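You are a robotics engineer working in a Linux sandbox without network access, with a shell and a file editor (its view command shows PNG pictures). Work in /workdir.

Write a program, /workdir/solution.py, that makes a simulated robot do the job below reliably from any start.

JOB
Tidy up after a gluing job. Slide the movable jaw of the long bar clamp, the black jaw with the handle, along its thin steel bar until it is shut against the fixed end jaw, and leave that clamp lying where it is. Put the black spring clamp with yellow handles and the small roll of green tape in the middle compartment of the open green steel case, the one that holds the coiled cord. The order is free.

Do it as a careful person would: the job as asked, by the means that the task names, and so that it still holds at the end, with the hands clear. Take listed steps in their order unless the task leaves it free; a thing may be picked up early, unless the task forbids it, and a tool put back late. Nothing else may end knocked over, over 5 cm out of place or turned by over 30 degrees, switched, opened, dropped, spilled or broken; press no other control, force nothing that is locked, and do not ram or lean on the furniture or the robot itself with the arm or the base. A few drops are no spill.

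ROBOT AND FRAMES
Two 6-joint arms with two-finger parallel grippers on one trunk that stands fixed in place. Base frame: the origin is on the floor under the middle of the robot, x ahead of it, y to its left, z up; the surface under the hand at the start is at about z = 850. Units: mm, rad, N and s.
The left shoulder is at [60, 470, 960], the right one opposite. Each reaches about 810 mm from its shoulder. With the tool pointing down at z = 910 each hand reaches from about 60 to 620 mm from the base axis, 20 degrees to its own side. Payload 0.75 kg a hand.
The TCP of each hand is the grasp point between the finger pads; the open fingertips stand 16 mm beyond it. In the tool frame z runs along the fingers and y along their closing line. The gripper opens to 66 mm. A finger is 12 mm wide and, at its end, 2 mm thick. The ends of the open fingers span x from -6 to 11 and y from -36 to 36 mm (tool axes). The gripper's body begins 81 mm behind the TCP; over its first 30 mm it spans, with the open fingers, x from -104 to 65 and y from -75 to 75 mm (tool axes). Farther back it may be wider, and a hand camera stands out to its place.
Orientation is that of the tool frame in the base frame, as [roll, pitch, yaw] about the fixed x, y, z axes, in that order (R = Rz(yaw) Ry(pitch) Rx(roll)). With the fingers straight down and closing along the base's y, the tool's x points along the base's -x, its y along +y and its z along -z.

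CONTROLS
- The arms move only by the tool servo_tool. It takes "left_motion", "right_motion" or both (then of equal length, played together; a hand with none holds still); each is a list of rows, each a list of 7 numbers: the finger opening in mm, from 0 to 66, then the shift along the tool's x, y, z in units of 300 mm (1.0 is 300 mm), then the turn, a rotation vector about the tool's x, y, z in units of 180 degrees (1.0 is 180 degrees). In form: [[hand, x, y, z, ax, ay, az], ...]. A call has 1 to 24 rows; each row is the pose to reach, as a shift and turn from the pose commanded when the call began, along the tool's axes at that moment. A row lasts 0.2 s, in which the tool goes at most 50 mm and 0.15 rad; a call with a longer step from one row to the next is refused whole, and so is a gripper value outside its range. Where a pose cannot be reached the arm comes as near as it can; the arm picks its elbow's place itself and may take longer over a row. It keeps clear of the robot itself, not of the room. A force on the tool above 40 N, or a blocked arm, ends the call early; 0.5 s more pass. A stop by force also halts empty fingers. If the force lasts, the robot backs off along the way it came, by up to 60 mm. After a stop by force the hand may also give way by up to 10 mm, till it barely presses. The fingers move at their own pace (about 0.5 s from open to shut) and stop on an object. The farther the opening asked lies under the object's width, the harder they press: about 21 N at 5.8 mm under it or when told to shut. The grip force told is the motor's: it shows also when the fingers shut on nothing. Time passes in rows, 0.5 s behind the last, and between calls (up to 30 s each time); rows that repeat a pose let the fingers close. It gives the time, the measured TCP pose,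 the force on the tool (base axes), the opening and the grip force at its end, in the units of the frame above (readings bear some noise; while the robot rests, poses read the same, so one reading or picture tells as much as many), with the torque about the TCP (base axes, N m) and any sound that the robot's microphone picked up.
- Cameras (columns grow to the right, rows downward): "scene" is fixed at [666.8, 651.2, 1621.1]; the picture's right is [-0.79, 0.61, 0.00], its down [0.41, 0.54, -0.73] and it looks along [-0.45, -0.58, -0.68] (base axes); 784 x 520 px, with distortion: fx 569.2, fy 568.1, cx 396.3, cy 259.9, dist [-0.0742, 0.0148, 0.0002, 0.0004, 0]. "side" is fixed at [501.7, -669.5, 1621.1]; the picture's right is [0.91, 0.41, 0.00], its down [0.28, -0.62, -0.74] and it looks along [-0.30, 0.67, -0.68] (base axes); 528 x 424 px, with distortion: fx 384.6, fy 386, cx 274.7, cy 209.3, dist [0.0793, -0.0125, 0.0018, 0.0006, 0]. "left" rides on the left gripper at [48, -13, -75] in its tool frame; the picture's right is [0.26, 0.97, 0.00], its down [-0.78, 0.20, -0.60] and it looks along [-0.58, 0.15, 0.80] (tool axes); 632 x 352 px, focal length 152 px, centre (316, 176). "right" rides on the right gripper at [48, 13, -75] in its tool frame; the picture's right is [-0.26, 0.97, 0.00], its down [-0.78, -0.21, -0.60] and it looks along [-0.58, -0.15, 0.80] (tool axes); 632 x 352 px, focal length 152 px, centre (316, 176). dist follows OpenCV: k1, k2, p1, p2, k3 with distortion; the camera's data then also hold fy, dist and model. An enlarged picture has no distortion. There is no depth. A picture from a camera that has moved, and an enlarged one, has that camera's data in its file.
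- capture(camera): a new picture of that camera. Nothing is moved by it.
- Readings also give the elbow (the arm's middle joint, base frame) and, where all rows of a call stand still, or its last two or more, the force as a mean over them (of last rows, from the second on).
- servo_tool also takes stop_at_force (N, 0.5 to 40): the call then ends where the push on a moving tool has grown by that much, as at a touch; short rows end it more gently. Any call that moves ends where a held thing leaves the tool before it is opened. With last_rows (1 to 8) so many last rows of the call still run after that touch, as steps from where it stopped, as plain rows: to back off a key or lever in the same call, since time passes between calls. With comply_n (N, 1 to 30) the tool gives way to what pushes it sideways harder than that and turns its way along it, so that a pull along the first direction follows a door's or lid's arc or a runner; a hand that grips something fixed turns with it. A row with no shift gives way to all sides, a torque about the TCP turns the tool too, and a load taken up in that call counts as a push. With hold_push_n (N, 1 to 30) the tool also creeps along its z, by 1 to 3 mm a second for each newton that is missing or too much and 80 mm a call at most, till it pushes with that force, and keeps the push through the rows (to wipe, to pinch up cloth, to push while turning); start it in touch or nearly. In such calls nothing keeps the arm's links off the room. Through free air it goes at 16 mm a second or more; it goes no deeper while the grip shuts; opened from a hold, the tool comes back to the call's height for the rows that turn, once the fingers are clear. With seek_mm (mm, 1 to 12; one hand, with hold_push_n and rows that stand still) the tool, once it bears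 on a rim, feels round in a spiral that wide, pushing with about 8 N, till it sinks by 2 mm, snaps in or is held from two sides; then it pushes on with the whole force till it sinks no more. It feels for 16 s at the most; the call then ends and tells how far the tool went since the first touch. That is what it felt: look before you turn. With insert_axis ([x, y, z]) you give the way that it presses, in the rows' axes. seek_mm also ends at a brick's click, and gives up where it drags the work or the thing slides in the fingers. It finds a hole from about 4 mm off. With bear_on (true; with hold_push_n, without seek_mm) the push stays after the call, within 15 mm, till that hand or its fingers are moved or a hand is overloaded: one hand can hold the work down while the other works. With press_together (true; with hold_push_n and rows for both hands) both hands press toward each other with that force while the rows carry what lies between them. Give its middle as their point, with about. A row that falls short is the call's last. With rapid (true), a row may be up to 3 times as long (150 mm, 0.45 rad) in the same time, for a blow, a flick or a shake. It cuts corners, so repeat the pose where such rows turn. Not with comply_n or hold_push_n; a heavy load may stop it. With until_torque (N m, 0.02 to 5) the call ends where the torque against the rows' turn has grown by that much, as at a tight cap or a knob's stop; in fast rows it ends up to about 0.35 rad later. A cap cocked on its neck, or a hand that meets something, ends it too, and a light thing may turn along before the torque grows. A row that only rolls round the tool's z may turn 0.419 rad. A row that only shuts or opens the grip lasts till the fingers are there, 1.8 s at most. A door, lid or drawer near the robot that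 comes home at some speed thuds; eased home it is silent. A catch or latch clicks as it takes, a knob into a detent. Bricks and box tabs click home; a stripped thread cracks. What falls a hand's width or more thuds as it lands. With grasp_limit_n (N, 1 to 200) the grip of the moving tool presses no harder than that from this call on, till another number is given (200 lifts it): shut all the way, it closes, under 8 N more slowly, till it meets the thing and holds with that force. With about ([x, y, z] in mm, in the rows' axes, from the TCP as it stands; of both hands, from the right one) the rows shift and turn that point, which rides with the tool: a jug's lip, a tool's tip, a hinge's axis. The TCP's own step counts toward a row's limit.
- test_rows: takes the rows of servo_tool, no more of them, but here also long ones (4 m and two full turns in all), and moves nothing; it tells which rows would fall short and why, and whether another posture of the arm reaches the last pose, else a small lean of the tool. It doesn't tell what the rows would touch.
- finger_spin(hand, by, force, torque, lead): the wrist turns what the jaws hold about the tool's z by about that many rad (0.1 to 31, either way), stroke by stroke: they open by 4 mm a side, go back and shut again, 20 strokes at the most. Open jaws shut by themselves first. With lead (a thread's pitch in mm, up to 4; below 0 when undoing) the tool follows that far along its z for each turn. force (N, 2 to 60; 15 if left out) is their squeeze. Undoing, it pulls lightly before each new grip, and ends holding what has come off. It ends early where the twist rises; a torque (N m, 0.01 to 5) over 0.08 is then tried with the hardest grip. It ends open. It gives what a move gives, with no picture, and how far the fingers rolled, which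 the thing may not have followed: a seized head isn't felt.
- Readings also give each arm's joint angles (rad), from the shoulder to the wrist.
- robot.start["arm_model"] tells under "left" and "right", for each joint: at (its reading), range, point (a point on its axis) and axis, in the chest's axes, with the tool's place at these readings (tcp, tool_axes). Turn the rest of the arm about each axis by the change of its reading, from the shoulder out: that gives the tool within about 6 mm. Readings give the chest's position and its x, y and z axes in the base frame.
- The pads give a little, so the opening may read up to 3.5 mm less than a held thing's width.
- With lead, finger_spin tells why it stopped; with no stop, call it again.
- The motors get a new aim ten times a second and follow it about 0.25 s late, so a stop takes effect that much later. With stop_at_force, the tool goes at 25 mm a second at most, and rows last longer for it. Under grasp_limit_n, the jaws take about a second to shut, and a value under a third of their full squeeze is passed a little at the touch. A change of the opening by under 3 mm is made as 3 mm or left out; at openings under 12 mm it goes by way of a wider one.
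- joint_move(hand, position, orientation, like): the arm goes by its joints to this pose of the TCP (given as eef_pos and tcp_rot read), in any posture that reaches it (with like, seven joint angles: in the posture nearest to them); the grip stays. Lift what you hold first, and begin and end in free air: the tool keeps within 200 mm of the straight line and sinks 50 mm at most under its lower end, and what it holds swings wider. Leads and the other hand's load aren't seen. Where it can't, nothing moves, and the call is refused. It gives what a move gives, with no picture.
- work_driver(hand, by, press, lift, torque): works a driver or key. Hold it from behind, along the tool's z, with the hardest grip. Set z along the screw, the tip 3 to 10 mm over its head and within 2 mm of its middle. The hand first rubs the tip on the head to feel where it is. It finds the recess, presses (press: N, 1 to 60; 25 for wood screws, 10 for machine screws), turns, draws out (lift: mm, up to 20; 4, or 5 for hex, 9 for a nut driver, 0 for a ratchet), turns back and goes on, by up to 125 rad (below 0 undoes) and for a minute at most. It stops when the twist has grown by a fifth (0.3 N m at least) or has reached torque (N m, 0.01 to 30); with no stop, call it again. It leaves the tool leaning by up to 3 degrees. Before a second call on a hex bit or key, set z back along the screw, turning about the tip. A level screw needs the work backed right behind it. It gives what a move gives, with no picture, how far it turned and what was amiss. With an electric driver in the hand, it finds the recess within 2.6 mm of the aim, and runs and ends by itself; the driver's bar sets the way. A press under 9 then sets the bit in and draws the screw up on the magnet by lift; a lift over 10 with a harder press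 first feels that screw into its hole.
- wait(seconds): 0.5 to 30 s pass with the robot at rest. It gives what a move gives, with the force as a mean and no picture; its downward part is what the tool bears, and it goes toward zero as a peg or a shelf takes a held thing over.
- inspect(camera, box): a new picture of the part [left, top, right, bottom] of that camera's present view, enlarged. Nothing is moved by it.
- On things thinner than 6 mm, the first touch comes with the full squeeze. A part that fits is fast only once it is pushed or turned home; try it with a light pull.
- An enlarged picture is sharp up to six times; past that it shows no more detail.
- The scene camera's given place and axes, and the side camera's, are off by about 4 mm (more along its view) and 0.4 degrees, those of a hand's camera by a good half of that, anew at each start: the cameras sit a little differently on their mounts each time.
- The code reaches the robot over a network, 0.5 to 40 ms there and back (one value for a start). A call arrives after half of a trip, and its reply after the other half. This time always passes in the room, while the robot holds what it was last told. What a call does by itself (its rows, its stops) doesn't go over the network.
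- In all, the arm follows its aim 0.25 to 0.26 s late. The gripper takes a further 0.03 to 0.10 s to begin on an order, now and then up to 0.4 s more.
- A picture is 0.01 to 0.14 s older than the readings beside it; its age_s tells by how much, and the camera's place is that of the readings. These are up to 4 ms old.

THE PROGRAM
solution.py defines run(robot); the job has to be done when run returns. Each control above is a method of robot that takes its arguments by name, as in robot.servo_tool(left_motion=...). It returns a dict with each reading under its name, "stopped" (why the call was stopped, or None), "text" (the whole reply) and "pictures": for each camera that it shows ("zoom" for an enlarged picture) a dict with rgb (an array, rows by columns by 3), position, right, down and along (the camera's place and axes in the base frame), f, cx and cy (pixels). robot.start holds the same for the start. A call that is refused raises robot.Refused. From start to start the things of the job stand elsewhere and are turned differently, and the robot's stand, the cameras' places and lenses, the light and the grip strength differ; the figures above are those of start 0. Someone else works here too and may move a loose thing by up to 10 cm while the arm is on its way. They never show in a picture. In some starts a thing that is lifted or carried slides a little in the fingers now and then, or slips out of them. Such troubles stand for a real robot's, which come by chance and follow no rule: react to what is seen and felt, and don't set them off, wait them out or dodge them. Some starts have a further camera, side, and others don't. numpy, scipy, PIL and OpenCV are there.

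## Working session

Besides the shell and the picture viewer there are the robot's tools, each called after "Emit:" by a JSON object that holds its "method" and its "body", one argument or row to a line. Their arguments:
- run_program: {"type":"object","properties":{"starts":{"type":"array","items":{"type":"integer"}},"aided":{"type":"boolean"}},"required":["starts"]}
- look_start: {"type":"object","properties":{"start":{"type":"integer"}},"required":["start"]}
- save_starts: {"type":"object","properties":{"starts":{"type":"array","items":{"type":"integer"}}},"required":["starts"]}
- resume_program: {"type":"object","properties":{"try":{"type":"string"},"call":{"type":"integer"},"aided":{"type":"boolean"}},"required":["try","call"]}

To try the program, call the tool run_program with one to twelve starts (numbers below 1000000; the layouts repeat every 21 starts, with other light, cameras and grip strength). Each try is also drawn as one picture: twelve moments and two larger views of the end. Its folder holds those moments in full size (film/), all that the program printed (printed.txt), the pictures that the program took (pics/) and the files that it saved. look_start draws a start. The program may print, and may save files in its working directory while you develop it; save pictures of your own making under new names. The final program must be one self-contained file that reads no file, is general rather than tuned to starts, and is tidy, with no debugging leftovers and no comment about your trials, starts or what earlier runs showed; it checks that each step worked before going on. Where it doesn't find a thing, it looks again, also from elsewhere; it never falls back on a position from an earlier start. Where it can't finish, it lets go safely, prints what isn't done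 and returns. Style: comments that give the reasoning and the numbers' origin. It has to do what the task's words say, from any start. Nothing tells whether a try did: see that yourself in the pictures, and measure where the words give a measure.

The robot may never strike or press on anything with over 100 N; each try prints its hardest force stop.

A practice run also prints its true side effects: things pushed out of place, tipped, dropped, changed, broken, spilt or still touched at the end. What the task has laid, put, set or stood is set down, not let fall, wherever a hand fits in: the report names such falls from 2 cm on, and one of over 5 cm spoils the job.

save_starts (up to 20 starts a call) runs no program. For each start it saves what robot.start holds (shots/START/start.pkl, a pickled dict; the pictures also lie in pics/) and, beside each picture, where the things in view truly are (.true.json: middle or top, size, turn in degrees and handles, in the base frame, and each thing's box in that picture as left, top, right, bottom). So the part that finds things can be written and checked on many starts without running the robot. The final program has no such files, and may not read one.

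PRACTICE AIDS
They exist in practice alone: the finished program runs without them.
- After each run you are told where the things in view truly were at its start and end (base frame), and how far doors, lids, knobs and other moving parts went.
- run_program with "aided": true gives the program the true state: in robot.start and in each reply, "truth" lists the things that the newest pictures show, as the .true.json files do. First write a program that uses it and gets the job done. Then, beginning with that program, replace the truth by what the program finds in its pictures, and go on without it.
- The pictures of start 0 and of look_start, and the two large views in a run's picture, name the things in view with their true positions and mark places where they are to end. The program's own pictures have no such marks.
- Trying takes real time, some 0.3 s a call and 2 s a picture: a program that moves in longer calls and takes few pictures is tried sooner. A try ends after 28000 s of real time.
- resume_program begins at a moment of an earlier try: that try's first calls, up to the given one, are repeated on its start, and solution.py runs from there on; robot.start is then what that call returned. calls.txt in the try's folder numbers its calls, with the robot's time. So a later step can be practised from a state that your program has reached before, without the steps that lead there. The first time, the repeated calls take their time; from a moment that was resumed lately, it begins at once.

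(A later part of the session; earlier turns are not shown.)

```bash
cd /workdir && ls runs | tail -30 && wc -l src/*.py && cat runs/016_start217/log.txt | cut -c1-220 | head -150
```

```text
014_start216
014_start217
014_start218
014_start219
014_start220
014_start221
015_start217
015_start227
015_start230
015_start234
015_start237
015_start238
015_start240
015_start248
015_start259
015_start261
015_start269
015_start280
016_start217
016_start230
016_start251
016_start269
016_start272
016_start297
016_start301
016_start302
016_start303
016_start306
016_start310
016_start311
   92 src/a_head.py
  495 src/b_see.py
  264 src/c_hand.py
  144 src/d_plan.py
  445 src/e_job.py
   81 src/z_debug.py
 1521 total
mv l t=2.1 by [-154.2  169.9  -27.9] to [[ 130.  230. 1100.] yaw -0 lean [ 0. -0.]] err [ 1.4 -2.4 -0.3] 0.2d F [  4.2 -10.8   9.1] w 66.0 q7 1.28 st 424   
mv r t=3.7 by [-178.2  -55.6  -29.1] to [[ 130. -230. 1100.] yaw -0 lean [ 0. -0.]] err [ 2.4  2.1 -1. ] 0.6d F [ 5.  11.4  7.3] w 66.0 q7 1.29 st 424   
mv r t=4.4 by [-2.4 -2.1  1. ] to [[ 130. -230. 1100.] yaw -0 lean [ 0. -0.]] err [-0.3 -0.4 -0.8] 0.3d F [ 4.5 11.   7.5] w 66.0 q7 1.29 st 422   
  * find_case  -> S(P(390.5,357.0,0.3d,g0.0,z850) m=0.89 sh=1.00) 2.3s
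  * find_clamp  -> S(P(332.8,-467.0,0.4d,g138.5,z850) m=1.17 sh=1.00) 0.9s
  * find_loose  tape -> S(P(301.0,-15.5,0.0d,g0.0,z850) m=0.87 sh=1.00) 0.0s
  * find_loose  spring clamp -> S(P(544.5,40.0,55.7d,g0.0,z850) m=0.71 sh=1.00) 0.8s
  * plan tape -> left G([[-20.8 -10.2  26. ] yaw -70 lean [ 0. -0.]] o34 w16) P(357.3,402.8,340.3d,g0.0,z864) 2.4s
mv l t=14.7 by [ 149.7 -254.9 -144.9] to [[280.2 -25.7 954. ] yaw -70 lean [-1.  -0.5]] err [-0.9  1.5  6.2] 0.8d F [-11.8  26.8  -6.9] w 34.0 q7 -0.07 st 571   
mv l t=15.4 by [ 0.9 -1.5 -6.2] to [[280.2 -25.7 954. ] yaw -70 lean [-1.  -0.5]] err [ 0.2 -0.2  1.2] 0.1d F [-10.  21.  -4.] w 34.0 q7 -0.07 st 573   
look l #0 fix=True d [-14.6   5.9   1.4] [-0.9  1.6  3.8] off [-14.6   5.9   1.4] tw [-0.9  1.6  3.8]
  * follow_loose  tape P(301.0,-15.5,0.0d,g0.0,z850) -> S(P(301.5,-16.0,0.0d,g0.0,z850) m=0.90 sh=0.83) 0.0s
mv l t=16.8 by [ 14.9  -6.2 -47.6] to [[280.7 -26.2 909. ] yaw -70 lean [ 0. -0.]] err [-1.2 -0.1 -1.2] 0.8d F [-11.4  23.6  -1.9] w 34.0 q7 -0.14 st 576   
look l #1 fix=True d [-0.2  0.3 -0.1] [ 0.1 -0.1  0.1] off [-14.8   6.2   1.3] tw [-0.9  1.5  3.9]
  * follow_loose  tape P(301.5,-16.0,0.0d,g0.0,z850) -> S(P(301.5,-16.0,0.0d,g0.0,z850) m=0.89 sh=0.79) 0.0s
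mv l t=18.1 by [  0.5  -0.1 -12. ] to [[279.8 -26.1 895.7] yaw -70 lean [ 0. -0.]] err [ 2.1 -1.4  0.6] 0.4d F [  4.4 -10.5   4.7] w 34.0 q7 -0.14 st 572   
mv l t=19.0 by [ -1.6   1.4 -12. ] to [[280.4 -26.2 884.3] yaw -70 lean [ 0. -0.]] err [ 0.5  1.1 -3.5] 0.3d F [  4.7 -10.8   3.6] w 34.0 q7 -0.14 st 566   
mv l t=19.9 by [-0.1 -1.2 -4.8] to [[280.7 -26.2 876. ] yaw -70 lean [ 0. -0.]] err [ 0.4 -0.1  4. ] 0.6d F [-5.5 13.   0.4] w 34.0 q7 -0.14 st 566   
mv l t=20.6 by [-0.4  0.1 -4. ] to [[280.7 -26.2 876. ] yaw -70 lean [ 0. -0.]] err [-1.2  0.6 -1.4] 0.4d F [-12.1  25.2  -1.7] w 34.0 q7 -0.14 st 566   
grip l 0.0 -> 13.3 32.7 [[279.6 -25.7 874.4] yaw -70 lean [0.2 0.3]]
  * take left G([[-20.8 -10.2  26. ] yaw -70 lean [ 0. -0.]] o34 w16) P(301.5,-16.0,0.0d,g0.0,z850) -> None 0.0s
  * pick left tape G([[-20.8 -10.2  26. ] yaw -70 lean [ 0. -0.]] o34 w16) -> P(301.5,-16.0,0.0d,g0.0,z850) 0.7s
mv l t=23.3 by [  0.   0. 120.] to [[279.6 -25.7 994.4] yaw -70 lean [-8.2 -3.4]] err [ -1.8   0.  -26.8] 2.4d F [-0.4  1.9 -8.6] w 12.6 q7 -0.14 st 569   
mv l t=24.2 by [ 1.8  0.  26.8] to [[279.6 -25.7 994.4] yaw -70 lean [-8.2 -3.4]] err [-0.7 -1.3 -0.6] 0.3d F [-1.8  0.4 -9.9] w 12.6 q7 -0.15 st 573   
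mv l t=28.1 by [ 51.4 406.3  -1.4] to [[330.3 379.3 992.4] yaw -90 lean [0.3 0.2]] err [ 3.9 -0.9  3.5] 3.0d F [15.4 -5.6  0.9] w 12.6 q7 -1.32 st 384   
mv l t=28.9 by [-3.9  0.9 -3.5] to [[330.3 379.3 992.4] yaw -90 lean [0.3 0.2]] err [0.5 2.  0.7] 0.4d F [15.5 -4.5  1.4] w 12.6 q7 -1.28 st 380   
look l #2 fix=False d [0. 0. 0.] [0. 0. 0.] off [-14.8   6.2   1.3] tw [-1.7  0.4  3.9]
  * follow_loose  tape P(354.7,383.1,-19.6d,g0.0,z969) -> S(P(353.7,384.6,-19.6d,g0.0,z969) m=0.93 sh=0.48) 0.0s
mv l t=29.9 by [  0.1  -0.7 -12. ] to [[330.9 380.6 981.1] yaw -90 lean [0.3 0.2]] err [-0.9  0.7  4.4] 0.8d F [ 7.1 -1.5  5.4] w 12.6 q7 -1.28 st 374   
mv l t=30.8 by [  1.   -1.1 -12. ] to [[331.  380.2 973.5] yaw -90 lean [0.3 0.2]] err [0.2 0.4 4.3] 0.7d F [ 1.9 -0.2  7.5] w 12.6 q7 -1.28 st 371   
mv l t=31.7 by [ -0.2  -0.8 -12. ] to [[331.  379.8 965.8] yaw -90 lean [0.3 0.2]] err [-0.4 -0.2  0.6] 0.3d F [1.6 0.  7.3] w 12.6 q7 -1.28 st 365   
mv l t=32.6 by [  0.5  -0.5 -12. ] to [[331.1 379.1 954.4] yaw -90 lean [0.3 0.2]] err [-0.5 -0.2  0.1] 0.4d F [1.  0.6 6.6] w 12.6 q7 -1.28 st 360   
mv l t=33.5 by [  0.6  -0.4 -12. ] to [[331.2 378.5 942.5] yaw -90 lean [0.3 0.2]] err [ 0.6 -0.2  0.1] 0.3d F [1.7 0.5 7.2] w 12.6 q7 -1.27 st 354   
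mv l t=34.5 by [ -0.5  -0.5 -12. ] to [[331.3 377.8 930.6] yaw -90 lean [0.3 0.2]] err [-0.1 -0.4 -0.3] 0.3d F [ 2.1 -0.5  8.1] w 12.6 q7 -1.25 st 348   
mv l t=35.6 by [ 3.2 22.2  0.1] to [[334.4 399.6 930.4] yaw -90 lean [0.3 0.2]] err [ 0.1 -1.4 -3.5] 0.5d F [ 4.9 -2.1  5.5] w 12.6 q7 -1.33 st 345   
mv l t=36.5 by [ -0.    0.4 -12. ] to [[334.5 398.6 914.9] yaw -90 lean [0.3 0.2]] err [-0.6  1.4  2.7] 0.4d F [ 2.  -1.7  6.9] w 12.6 q7 -1.34 st 337   
mv l t=37.5 by [  0.6  -1.  -12. ] to [[334.5 398.9 905.6] yaw -90 lean [0.3 0.2]] err [-0.5  0.4 -0.1] 0.3d F [1.5 0.7 6.7] w 12.6 q7 -1.32 st 333   
mv l t=38.4 by [  0.4  -0.  -12. ] to [[334.4 399.4 893.5] yaw -90 lean [0.3 0.2]] err [ 0.9 -0.5  0.6] 0.1d F [ 2.4 -0.7  7.3] w 12.6 q7 -1.32 st 330   
mv l t=39.1 by [-0.9  0.7 -5.7] to [[334.4 399.6 888.4] yaw -90 lean [0.3 0.2]] err [ 0.3 -0.6  0.8] 0.1d F [ 1.3 -1.2  9.1] w 12.6 q7 -1.33 st 327   
grip l 34.0 -> 33.7 0.1 [[334.8 398.9 888.3] yaw -90 lean [0.3 0.2]]
mv l t=41.3 by [ 0.1  0.  43. ] to [[334.9 398.9 931.3] yaw -90 lean [0.3 0.2]] err [ -4.7   2.3 -14.1] 2.3d F [  0.4  -0.6 -10.6] w 33.7 q7 -1.34 st 341   
mv l t=42.2 by [ 4.7 -2.3 14.1] to [[334.9 398.9 931.3] yaw -90 lean [0.3 0.2]] err [0.1 0.3 0.9] 0.4d F [  0.2   0.1 -10.5] w 33.7 q7 -1.34 st 347   
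  * release left 34 -> None 0.0s
  * put left tape G([[-21.9  -9.7  24.4] yaw -70 lean [0.2 0.3]] o34 w16) P(357.3,402.8,340.3d,g0.0,z864) -> None 0.2s
mv l t=44.8 by [ 15.  -50.5 139.8] to [[ 350.   348.7 1072. ] yaw -23 lean [ 0. -0.]] err [-2.2  2.1  5.2] 1.7d F [-9.4  5.2 -9.6] w 65.6 q7 -0.05 st 451   
mv l t=45.5 by [ 2.2 -2.1 -5.2] to [[ 350.   348.7 1072. ] yaw -23 lean [ 0. -0.]] err [-0.6  0.7  4.2] 0.4d F [-12.3   6.3  -9.9] w 65.6 q7 -0.05 st 455   
look l #3 fix=True d [-3.2 20.1 17.5] [-0.4  1.   0.3] off [-18.   26.3  18.7] tw [-2.   1.5  4.2]
  * missing  -> ['spring clamp'] 0.4s
  * plan spring clamp -> right G([[-25.5  25.7  23.9] yaw -11 lean [ -6.5 -33.8]] o32 w16) P(410.0,50.0,95.7d,g0.0,z850) 2.0s
mv l t=49.8 by [-216.2 -139.5    6.4] to [[ 130.  230. 1100.] yaw -0 lean [ 0. -0.]] err [ 2.2 -3.  -3.5] 0.4d F [-2.5 10.4 -9.4] w 65.6 q7 1.20 st 426   
mv l t=50.5 by [-2.2  3.   3.5] to [[ 130.  230. 1100.] yaw -0 lean [ 0. -0.]] err [ 0.4 -3.8 -2.6] 0.4d F [ 1.7  1.5 -2.9] w 65.6 q7 1.21 st 426   
mv l t=51.2 by [-0.4  3.8  2.6] to [[ 130.  230. 1100.] yaw -0 lean [ 0. -0.]] err [ 0.2 -4.  -2.7] 0.4d F [  3.2 -10.7   4.7] w 65.6 q7 1.20 st 426   
mv r t=54.4 by [ 381.   266.1 -148.2] to [[508.9  33.4 951.9] yaw 45 lean [ 26.8 -26.7]] err [-2.5 -0.3  2.4] 0.5d F [-17.3 -18.   -3.2] w 32.0 q7 0.10 st 572   
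look r #4 fix=True d [-19.7  13.4   5.8] [-1.  -3.6  2.7] off [-19.7  13.4   5.8] tw [-1.  -3.6  2.7]
  * follow_loose  spring clamp P(544.5,40.0,55.7d,g0.0,z850) -> S(P(546.5,37.5,56.1d,g0.0,z850) m=0.66 sh=0.75) 0.0s
mv r t=55.9 by [ 24.3 -15.8 -53.2] to [[511.   30.6 906.9] yaw 45 lean [ 24.4 -24.2]] err [0.7 1.5 0.4] 0.6d F [-21.7 -21.8  -2. ] w 32.0 q7 0.05 st 580   
look r #5 fix=True d [ 1.8  0.3 -1.3] [ 0.  -0.   0.3] off [-17.9  13.7   4.5] tw [-1.1 -3.6  3. ]
  * follow_loose  spring clamp P(546.5,37.5,56.1d,g0.0,z850) -> S(P(546.0,36.5,55.3d,g0.0,z850) m=0.73 sh=0.75) 0.0s
mv r t=57.0 by [-3.1 -2.3  0.9] to [[510.4  30.2 906.9] yaw 44 lean [ 24.  -24.6]] err [ 2.9 -0.1 -2.2] 0.2d F [2.2 1.4 1.5] w 32.0 q7 0.09 st 580   
mv r t=57.7 by [-2.9  0.1  2.2] to [[510.4  30.2 906.9] yaw 44 lean [ 24.  -24.6]] err [-0.1  0.2 -5.6] 0.8d F [11.4  9.5  1.5] w 32.0 q7 0.11 st 579   
mv r t=58.4 by [ 0.1 -0.2  5.6] to [[510.4  30.2 906.9] yaw 44 lean [ 24.  -24.6]] err [-1.2 -0.3 -7.8] 1.1d F [14.1 14.8  0.4] w 32.0 q7 0.10 st 579   
look r #6 fix=True d [-0.   0.6  0.4] [-0.1  0.1  0.1] off [-18.   14.2   4.9] tw [-1.2 -3.5  3.1]
  * follow_loose  spring clamp P(546.0,36.5,55.3d,g0.0,z850) -> S(P(546.0,36.5,55.3d,g0.0,z850) m=0.70 sh=0.89) 0.0s
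mv r t=59.8 by [  0.6  -0.1 -12. ] to [[509.7  30.3 887.5] yaw 44 lean [ 24.  -24.6]] err [-1.2  1.9  1.3] 0.6d F [15.3 15.6  1.2] w 32.0 q7 0.09 st 575   
mv r t=60.7 by [  1.7  -2.  -12. ] to [[510.3  30.2 876.8] yaw 44 lean [ 24.  -24.6]] err [0.5 0.9 6.5] 0.6d F [10.8 11.9  2.7] w 32.0 q7 0.09 st 573   
mv r t=61.6 by [-0.3 -1.  -9.4] to [[510.4  30.2 873.9] yaw 44 lean [ 24.  -24.6]] err [ 1.9 -0.9  8.5] 0.8d F [2.9 1.1 3.9] w 32.0 q7 0.10 st 572   
mv r t=62.6 by [-1.9  0.9 -8.5] to [[510.4  30.2 873.9] yaw 44 lean [ 24.  -24.6]] err [-0.5  0.2  2.7] 0.1d F [-8.5 -7.6  2.7] w 32.0 q7 0.10 st 572   
mv r t=63.4 by [ 0.5 -0.2 -2.7] to [[510.4  30.2 873.9] yaw 44 lean [ 24.  -24.6]] err [-0.4 -0.2 -0.1] 0.2d F [-4.9 -5.9  4.7] w 32.0 q7 0.09 st 572   
grip r 0.0 -> 15.3 33.2 [[510.3  29.7 873.5] yaw 45 lean [ 23.8 -24.5]]
  * take right G([[-25.5  25.7  23.9] yaw -11 lean [ -6.5 -33.8]] o32 w16) P(546.0,36.5,55.3d,g0.0,z850) -> None 0.0s
  * pick right spring clamp G([[-25.5  25.7  23.9] yaw -11 lean [ -6.5 -33.8]] o32 w16) -> P(546.0,36.5,55.3d,g0.0,z850) 1.3s
mv r t=65.6 by [ 0.  0. 60.] to [[510.3  29.7 933.5] yaw 45 lean [ 26.4 -26.8]] err [ -2.7  -2.6 -38.2] 3.6d F [  1.7  -0.3 -10.2] w 15.3 q7 0.09 st 573   
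mv r t=66.5 by [ 2.7  2.6 38.2] to [[510.3  29.7 933.5] yaw 45 lean [ 26.4 -26.8]] err [0.  0.1 4.1] 0.5d F [16.4 15.7 -3.4] w 15.3 q7 0.11 st 572   
mv r t=68.5 by [-123.1   -8.2   -4.1] to [[387.2  21.7 933.5] yaw 85 lean [34.  -3.2]] err [2.9 0.9 3.3] 1.1d F [15.6 17.5 -4. ] w 15.0 q7 -0.84 st 516   
mv r t=69.2 by [-2.9 -0.9 -8.3] to [[387.2  21.7 928.5] yaw 85 lean [34.  -3.2]] err [-2.6  0.1  3.9] 0.5d F [14.8 16.1 -1.4] w 15.0 q7 -0.86 st 514   
mv r t=69.9 by [ 2.6 -0.1 -3.9] to [[387.2  21.7 928.5] yaw 85 lean [34.  -3.2]] err [-2.  -0.8  3.3] 0.2d F [-3.6 -4.9 -6.3] w 15.0 q7 -0.85 st 514   
look r #7 fix=True d [ 0.7 -4.  -3.6] [ 0.1 -0.4 -0.6] off [-17.3  10.2   1.3] tw [-0.6 -4.1  2.4]
  * follow_loose  spring clamp P(408.8,45.0,95.4d,g0.0,z905) -> S(P(409.3,47.0,95.4d,g0.0,z905) m=0.62 sh=0.95) 0.0s
mv r t=71.2 by [  0.4   1.4 -12. ] to [[386.3  18.2 916.2] yaw 85 lean [34.  -3.2]] err [ 0.4  1.2 14.1] 1.2d F [-14.2 -13.6  -1.2] w 15.0 q7 -0.87 st 514   
mv r t=72.1 by [ -0.5  -1.5 -12. ] to [[386.2  18.  918.3] yaw 85 lean [34.  -3.2]] err [0.7 1.  3.4] 0.4d F [-9.  -9.5  0.2] w 15.0 q7 -0.87 st 514   
mv r t=73.0 by [ -0.4   0.  -12. ] to [[386.5  19.  909.7] yaw 85 lean [34.  -3.2]] err [1.1 0.4 3.2] 0.3d F [2.2 1.7 5.5] w 15.0 q7 -0.89 st 514   
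mv r t=73.9 by [-0.9  0.3 -9.4] to [[386.7  19.7 903.5] yaw 85 lean [34.  -3.2]] err [ 0.6  0.3 -0.7] 0.2d F [2.4 2.2 5.6] w 15.0 q7 -0.90 st 513   
mv r t=74.8 by [ -0.2  -0.1 -12. ] to [[387.1  19.8 890.8] yaw 85 lean [34.  -3.2]] err [ 0.6  0.  -0.3] 0.2d F [3.1 2.9 4.6] w 15.0 q7 -0.92 st 510   
mv r t=75.7 by [ -0.9  -0.1 -12. ] to [[386.8  19.7 878.5] yaw 85 lean [34.  -3.2]] err [ 2.1 -0.3  0.9] 0.4d F [2.4 1.  6. ] w 15.0 q7 -0.94 st 508   
mv r t=76.4 by [-2.2  0.2 -5.9] to [[386.7  19.7 873.5] yaw 85 lean [34.  -3.2]] err [2.1 0.3 4.2] 0.5d F [2.7 1.1 7.9] w 15.0 q7 -0.96 st 507   
mv r t=77.2 by [-2.1 -0.3 -4.2] to [[386.7  19.7 873.5] yaw 85 lean [34.  -3.2]] err [1.2 0.1 1.1] 0.2d F [-1.1 -3.9  7. ] w 15.0 q7 -0.95 st 507   
grip r 32.0 -> 32.0 0.1 [[384.6  19.3 870.3] yaw 85 lean [33.7 -3. ]]
mv r t=79.4 by [ 0. -0. 43.] to [[384.6  19.3 913.3] yaw 85 lean [33.7 -3. ]] err [ -4.4  -4.3 -31.1] 3.3d F [-0.1 -1.3 -8.5] w 32.0 q7 -0.87 st 512   
mv r t=80.5 by [ 4.4  4.3 31.1] to [[384.6  19.3 913.3] yaw 85 lean [33.7 -3. ]] err [-0.8 -0.6  0.9] 0.3d F [ 6.2  5.7 -6.1] w 32.0 q7 -0.86 st 514   
  * release right 32 -> None 0.0s
  * put right spring clamp G([[-25.9  25.5  23.5] yaw -11 lean [ -6.6 -33.5]] o32 w16) P(410.0,50.0,95.7d,g0.0,z850) -> None 0.4s
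  * plan spring clamp -> left G([[ 7.5  0.  22. ] yaw 180 lean [-0. -0.]] o66 w54) P(339.6,333.8,6.0d,g0.0,z862) 0.0s
mv r t=81.3 by [ 0.  0. 15.] to [[383.8  18.7 929.2] yaw 85 lean [33.4 -3. ]] err [ 0.7  0.6 -0.8] 0.2d F [ 0.4 -0.2 -9.2] w 32.0 q7 -0.84 st 517   
mv r t=84.8 by [-254.5 -249.3  171.6] to [[ 130. -230. 1100.] yaw -0 lean [ 0. -0.]] err [-1.6 -0.6  7.1] 1.8d F [4.6 9.  1.8] w 32.0 q7 1.23 st 424   
mv r t=85.5 by [ 1.6  0.6 -7.1] to [[ 130. -230. 1100.] yaw -0 lean [ 0. -0.]] err [-2.6 -1.6  5.9] 1.1d F [0.9 4.5 4.6] w 32.0 q7 1.22 st 423   
mv r t=86.2 by [ 2.6  1.6 -5.9] to [[ 130. -230. 1100.] yaw -0 lean [ 0. -0.]] err [-1.4 -0.3  2.1] 0.2d F [-1.7 -0.4  5.6] w 32.0 q7 1.22 st 422   
mv l t=89.5 by [ 279.8 -170.3 -149.2] to [[409.3  57.5 950. ] yaw -84 lean [-3.5 -3. ]] err [-3.5 -0.2  3.3] 0.4d F [-17.8  20.9  -5.9] w 65.6 q7 -0.67 st 570   
mv l t=90.3 by [ 3.5  0.2 -3.3] to [[409.3  57.5 950. ] yaw -84 lean [-3.5 -3. ]] err [-0.3 -1.   0.7] 0.3d F [-19.5  22.8  -5.8] w 65.6 q7 -0.68 st 572   
look l #8 fix=True d [ 1.  -1.  -1.1] [-0.2  0.2 -0.3] off [-14.    6.5   1.3] tw [-1.4  1.5  3.6]
  * follow_loose  spring clamp P(410.0,50.0,95.7d,g0.0,z850) -> S(P(410.0,51.5,97.0d,g0.0,z850) m=0.80 sh=0.98) 0.0s
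mv l t=91.6 by [ -0.9   3.5 -44.6] to [[409.1  59.  905. ] yaw -83 lean [0. 0.]] err [2.  0.5 3.6] 0.2d F [-10.8  11.6   0.1] w 65.6 q7 -0.65 st 573   
mv l t=92.3 by [-2.  -0.5 -3.6] to [[409.1  59.  905. ] yaw -83 lean [0. 0.]] err [ 2.4 -0.   1.4] 0.4d F [ 5.1 -5.2  6. ] w 65.6 q7 -0.64 st 572   
mv l t=93.0 by [-2.4  0.  -1.4] to [[409.1  59.  905. ] yaw -83 lean [0. 0.]] err [ 0.9  0.5 -0.9] 0.1d F [-5.2  6.7  1.6] w 65.6 q7 -0.64 st 572   
look l #9 fix=True d [-0.2  0.5  0.2] [ 0.1 -0.2  0.2] off [-14.2   6.9   1.4] tw [-1.3  1.3  3.8]
  * follow_loose  spring clamp P(410.0,51.5,97.0d,g0.0,z850) -> S(P(410.0,52.0,97.0d,g0.0,z850) m=0.81 sh=0.99) 0.0s
mv l t=94.3 by [ -0.3  -0.2 -12. ] to [[409.5  59.8 892.2] yaw -83 lean [0. 0.]] err [-0.2 -0.5  1.5] 0.3d F [ 5.2 -4.8  6. ] w 65.6 q7 -0.64 st 570   
mv l t=95.2 by [  0.    0.4 -12. ] to [[409.3  59.6 881.7] yaw -83 lean [0. 0.]] err [-1.  -0.2 -0.2] 0.1d F [ 4.2 -4.1  6. ] w 65.6 q7 -0.64 st 566   
mv l t=96.1 by [ 0.8  0.1 -9.5] to [[409.1  59.5 872. ] yaw -83 lean [0. 0.]] err [-0.5 -0.3  0.1] 0.2d F [ 3.6 -3.9  6.2] w 65.6 q7 -0.64 st 564   
grip l 0.0 -> 56.1 33.0 [[408.8  59.  871.7] yaw -83 lean [-0.  -0.2]]
  * take left G([[ 7.5  0.  22. ] yaw 180 lean [-0. -0.]] o66 w54) P(410.0,52.0,97.0d,g0.0,z850) -> None 0.0s
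  * pick left spring clamp G([[ 7.5  0.  22. ] yaw 180 lean [-0. -0.]] o66 w54) -> P(410.0,52.0,97.0d,g0.0,z850) 0.8s
mv l t=99.1 by [  0.   0. 120.] to [[408.8  59.  991.7] yaw -83 lean [-6.1 -5.4]] err [ -0.6   1.2 -32.6] 3.5d F [ -1.7   0.  -10.4] w 56.1 q7 -0.66 st 571   
mv l t=100.0 by [ 0.6 -1.2 32.6] to [[408.8  59.  991.7] yaw -83 lean [-6.1 -5.4]] err [0.6 0.  0.4] 0.4d F [  0.    0.  -10.5] w 56.1 q7 -0.66 st 575   
mv l t=103.5 by [-50.2 293.9  -2.4] to [[359.2 352.9 989.7] yaw -174 lean [-0.2  0. ]] err [ 1.2 -3.   6.2] 2.1d F [15.3 -8.   1.8] w 56.1 q7 -2.67 st 406   
mv l t=104.2 by [-1.2  3.  -6.2] to [[359.2 352.9 989.7] yaw -174 lean [-0.2  0. ]] err [1.2 2.2 4.4] 1.1d F [ 9.  -2.8  1.5] w 56.1 q7 -2.67 st 404   
mv l t=104.9 by [-1.2 -2.2 -4.4] to [[359.2 352.9 989.7] yaw -174 lean [-0.2  0. ]] err [-1.2 -0.4  4.3] 0.8d F [1.  0.9 1.7] w 56.1 q7 -2.65 st 404   
look l #10 fix=False d [0. 0. 0.] [0. 0. 0.] off [-18.   26.3  18.7] tw [-1.9  1.6  4.2]
  * follow_loose  spring clamp P(351.0,351.4,-353.7d,g0.0,z972) -> S(P(351.0,351.4,-353.7d,g0.0,z972) m=0.80 sh=0.85) 0.0s
mv l t=105.9 by [  0.2   0.1 -12. ] to [[358.2 352.6 982. ] yaw -174 lean [-0.2  0. ]] err [-0.9  0.3  2.9] 0.2d F [1.5 0.2 7.3] w 56.1 q7 -2.65 st 402   
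mv l t=106.8 by [  1.1  -0.3 -12. ] to [[358.4 352.7 972.9] yaw -174 lean [-0.2  0. ]] err [ 0.  -0.1 -0. ] 0.2d F [2.1 0.7 6.2] w 56.1 q7 -2.65 st 397   
mv l t=107.8 by [  0.2   0.2 -12. ] to [[358.6 352.7 960.9] yaw -174 lean [-0.2  0. ]] err [ 0.  -0.5  0.3] 0.4d F [ 1.  -1.7  6.4] w 56.1 q7 -2.65 st 392   
mv l t=108.7 by [  0.2   0.6 -12. ] to [[358.8 352.8 949.2] yaw -174 lean [-0.2  0. ]] err [ 0.2 -0.3  0.8] 0.2d F [ 2.3 -1.2  6.9] w 56.1 q7 -2.65 st 386   
mv l t=109.6 by [ -0.    0.4 -12. ] to [[359.  352.9 938. ] yaw -174 lean [-0.2  0. ]] err [ 0.5 -0.5 -0.8] 0.5d F [ 1.7 -2.5  6.1] w 56.1 q7 -2.65 st 381   
mv l t=110.5 by [-0.3  0.5 -9.5] to [[359.2 352.9 927.7] yaw -174 lean [-0.2  0. ]] err [-0.3  0.9  0.7] 0.4d F [ 3.1 -0.4  5.3] w 56.1 q7 -2.64 st 377   
mv l t=111.6 by [-12.3 -19.   -0.7] to [[346.6 334.9 927.7] yaw -174 lean [-0.2  0. ]] err [ 2.6  5.6 -3.8] 1.0d F [8.9 0.7 5.2] w 56.1 q7 -2.59 st 373   
mv l t=112.5 by [ -0.8  -1.7 -12. ] to [[348.4 338.8 911.9] yaw -174 lean [-0.2  0. ]] err [0.9 1.3 8.5] 1.0d F [ 3.6  7.9 22.7] w 56.1 q7 -2.60 st 370   
  ! put the spring clamp met something on its way down
mv l t=113.7 by [ 0.  0. 75.] to [[349.3 340.  995.4] yaw -175 lean [ 0.2 -0.5]] err [ -5.3  -3.5 -22.5] 2.8d F [  0.2   0.1 -11.1] w 56.1 q7 -2.60 st 398   
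mv l t=114.4 by [ 5.3  3.5 22.5] to [[349.3 340.  995.4] yaw -175 lean [ 0.2 -0.5]] err [-0.9 -1.6 -0.3] 0.4d F [ -0.1  -1.  -10.9] w 56.1 q7 -2.62 st 405   
mv l t=117.9 by [  60.4 -279.4    0.3] to [[408.8  59.  995.4] yaw -83 lean [-6.1 -5.4]] err [ 1.1  3.3 15.1] 1.7d F [-17.2  21.9 -10.9] w 56.1 q7 -0.67 st 575   
mv l t=118.7 by [ -1.1  -3.3 -15.1] to [[408.8  59.  995.4] yaw -83 lean [-6.1 -5.4]] err [ 0.1 -0.3  1.1] 0.3d F [-15.2  17.1  -6. ] w 56.1 q7 -0.65 st 576   
mv l t=119.8 by [ -0.1   0.3 -69.8] to [[408.8  59.  926.7] yaw -83 lean [-0.9 -0.9]] err [ 0.7 -1.6  4. ] 0.8d F [-1.4  1.4  3. ] w 56.1 q7 -0.65 st 574   
look l #11 fix=True d [ 0.5 -0.6  0.2] [-0.   0.1 -0.1] off [-13.7   6.3   1.6] tw [-1.4  1.4  3.7]
  * follow_loose  spring clamp P(411.2,49.9,-263.1d,g0.0,z909) -> S(P(411.7,49.9,-263.5d,g0.0,z909) m=0.86 sh=0.85) 0.0s
mv l t=121.1 by [ -0.7   0.9 -12. ] to [[409.2  57.7 918.9] yaw -83 lean [ 0.  -0.2]] err [-1.   0.8 -3.7] 0.4d F [-15.3  18.7  -2.8] w 56.1 q7 -0.64 st 574   
mv l t=122.0 by [  0.    0.4 -12. ] to [[408.3  58.9 903.2] yaw -83 lean [ 0.  -0.2]] err [ 1.9 -2.4  2.2] 0.2d F [ 5.1 -6.4  5. ] w 56.1 q7 -0.64 st 573   
mv l t=122.8 by [-2.   2.5 -3.7] to [[408.2  59.  901.7] yaw -83 lean [ 0.  -0.2]] err [-0.8  1.9 -9.8] 1.0d F [ 12.  -13.7   3.5] w 56.1 q7 -0.63 st 568   
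mv l t=123.7 by [  0.5  -1.2 -12. ] to [[407.9  59.8 879.9] yaw -83 lean [ 0.  -0.2]] err [-0.2 -0.2  1.6] 0.2d F [ 10.9 -11.3   2.3] w 56.1 q7 -0.63 st 564   
mv l t=124.6 by [ 0.5 -0.5 -9.8] to [[408.2  59.  871.7] yaw -83 lean [ 0.  -0.2]] err [ 0.5 -1.5  4.9] 0.7d F [ 4.  -4.7  3.8] w 56.1 q7 -0.63 st 563   
mv l t=125.3 by [-0.5  1.5 -4.9] to [[408.2  59.  871.7] yaw -83 lean [ 0.  -0.2]] err [ 0.3 -1.4  4.5] 0.7d F [-0.8  1.   4.8] w 56.1 q7 -0.63 st 563   
mv l t=126.0 by [-0.3  1.4 -4.5] to [[408.2  59.  871.7] yaw -83 lean [ 0.  -0.2]] err [ 0.3 -1.   3. ] 0.6d F [-1.7  1.8  5. ] w 56.1 q7 -0.63 st 562   
mv l t=126.7 by [-0.3  1.  -3. ] to [[408.2  59.  871.7] yaw -83 lean [ 0.  -0.2]] err [ 0.1 -0.5  2.1] 0.2d F [-16.6  18.3   2.9] w 56.1 q7 -0.63 st 563   
grip l 66.0 -> 66.0 0.1 [[407.8  59.2 870.1] yaw -83 lean [ 0.2 -0. ]]
mv l t=129.0 by [-0. -0. 43.] to [[407.7  59.2 913.1] yaw -83 lean [ 0.2 -0. ]] err [ -2.2   2.7 -18.5] 2.0d F [-8.8 11.  -5.8] w 66.0 q7 -0.64 st 572   
mv l t=130.0 by [ 2.2 -2.7 18.5] to [[407.7  59.2 913.1] yaw -83 lean [ 0.2 -0. ]] err [ -0.6   0.9 -11.3] 1.4d F [ 8.2 -9.3 -5.3] w 66.0 q7 -0.64 st 574   
mv l t=130.7 by [ 0.6 -0.9 11.3] to [[407.7  59.2 913.1] yaw -83 lean [ 0.2 -0. ]] err [ 1.3 -1.4  4.5] 0.8d F [ 22.3 -25.9   3.3] w 66.0 q7 -0.64 st 574   
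  * release left 66 -> None 0.0s
  * put left spring clamp G([[ 7.1  0.4 21.7] yaw 180 lean [-0.2  0. ]] o66 w54) P(410.0,52.0,97.0d,g0.0,z850) -> None 0.5s
PRINT Setback: the spring clamp met something on its way down.
  * let_go  -> None 0.0s
```

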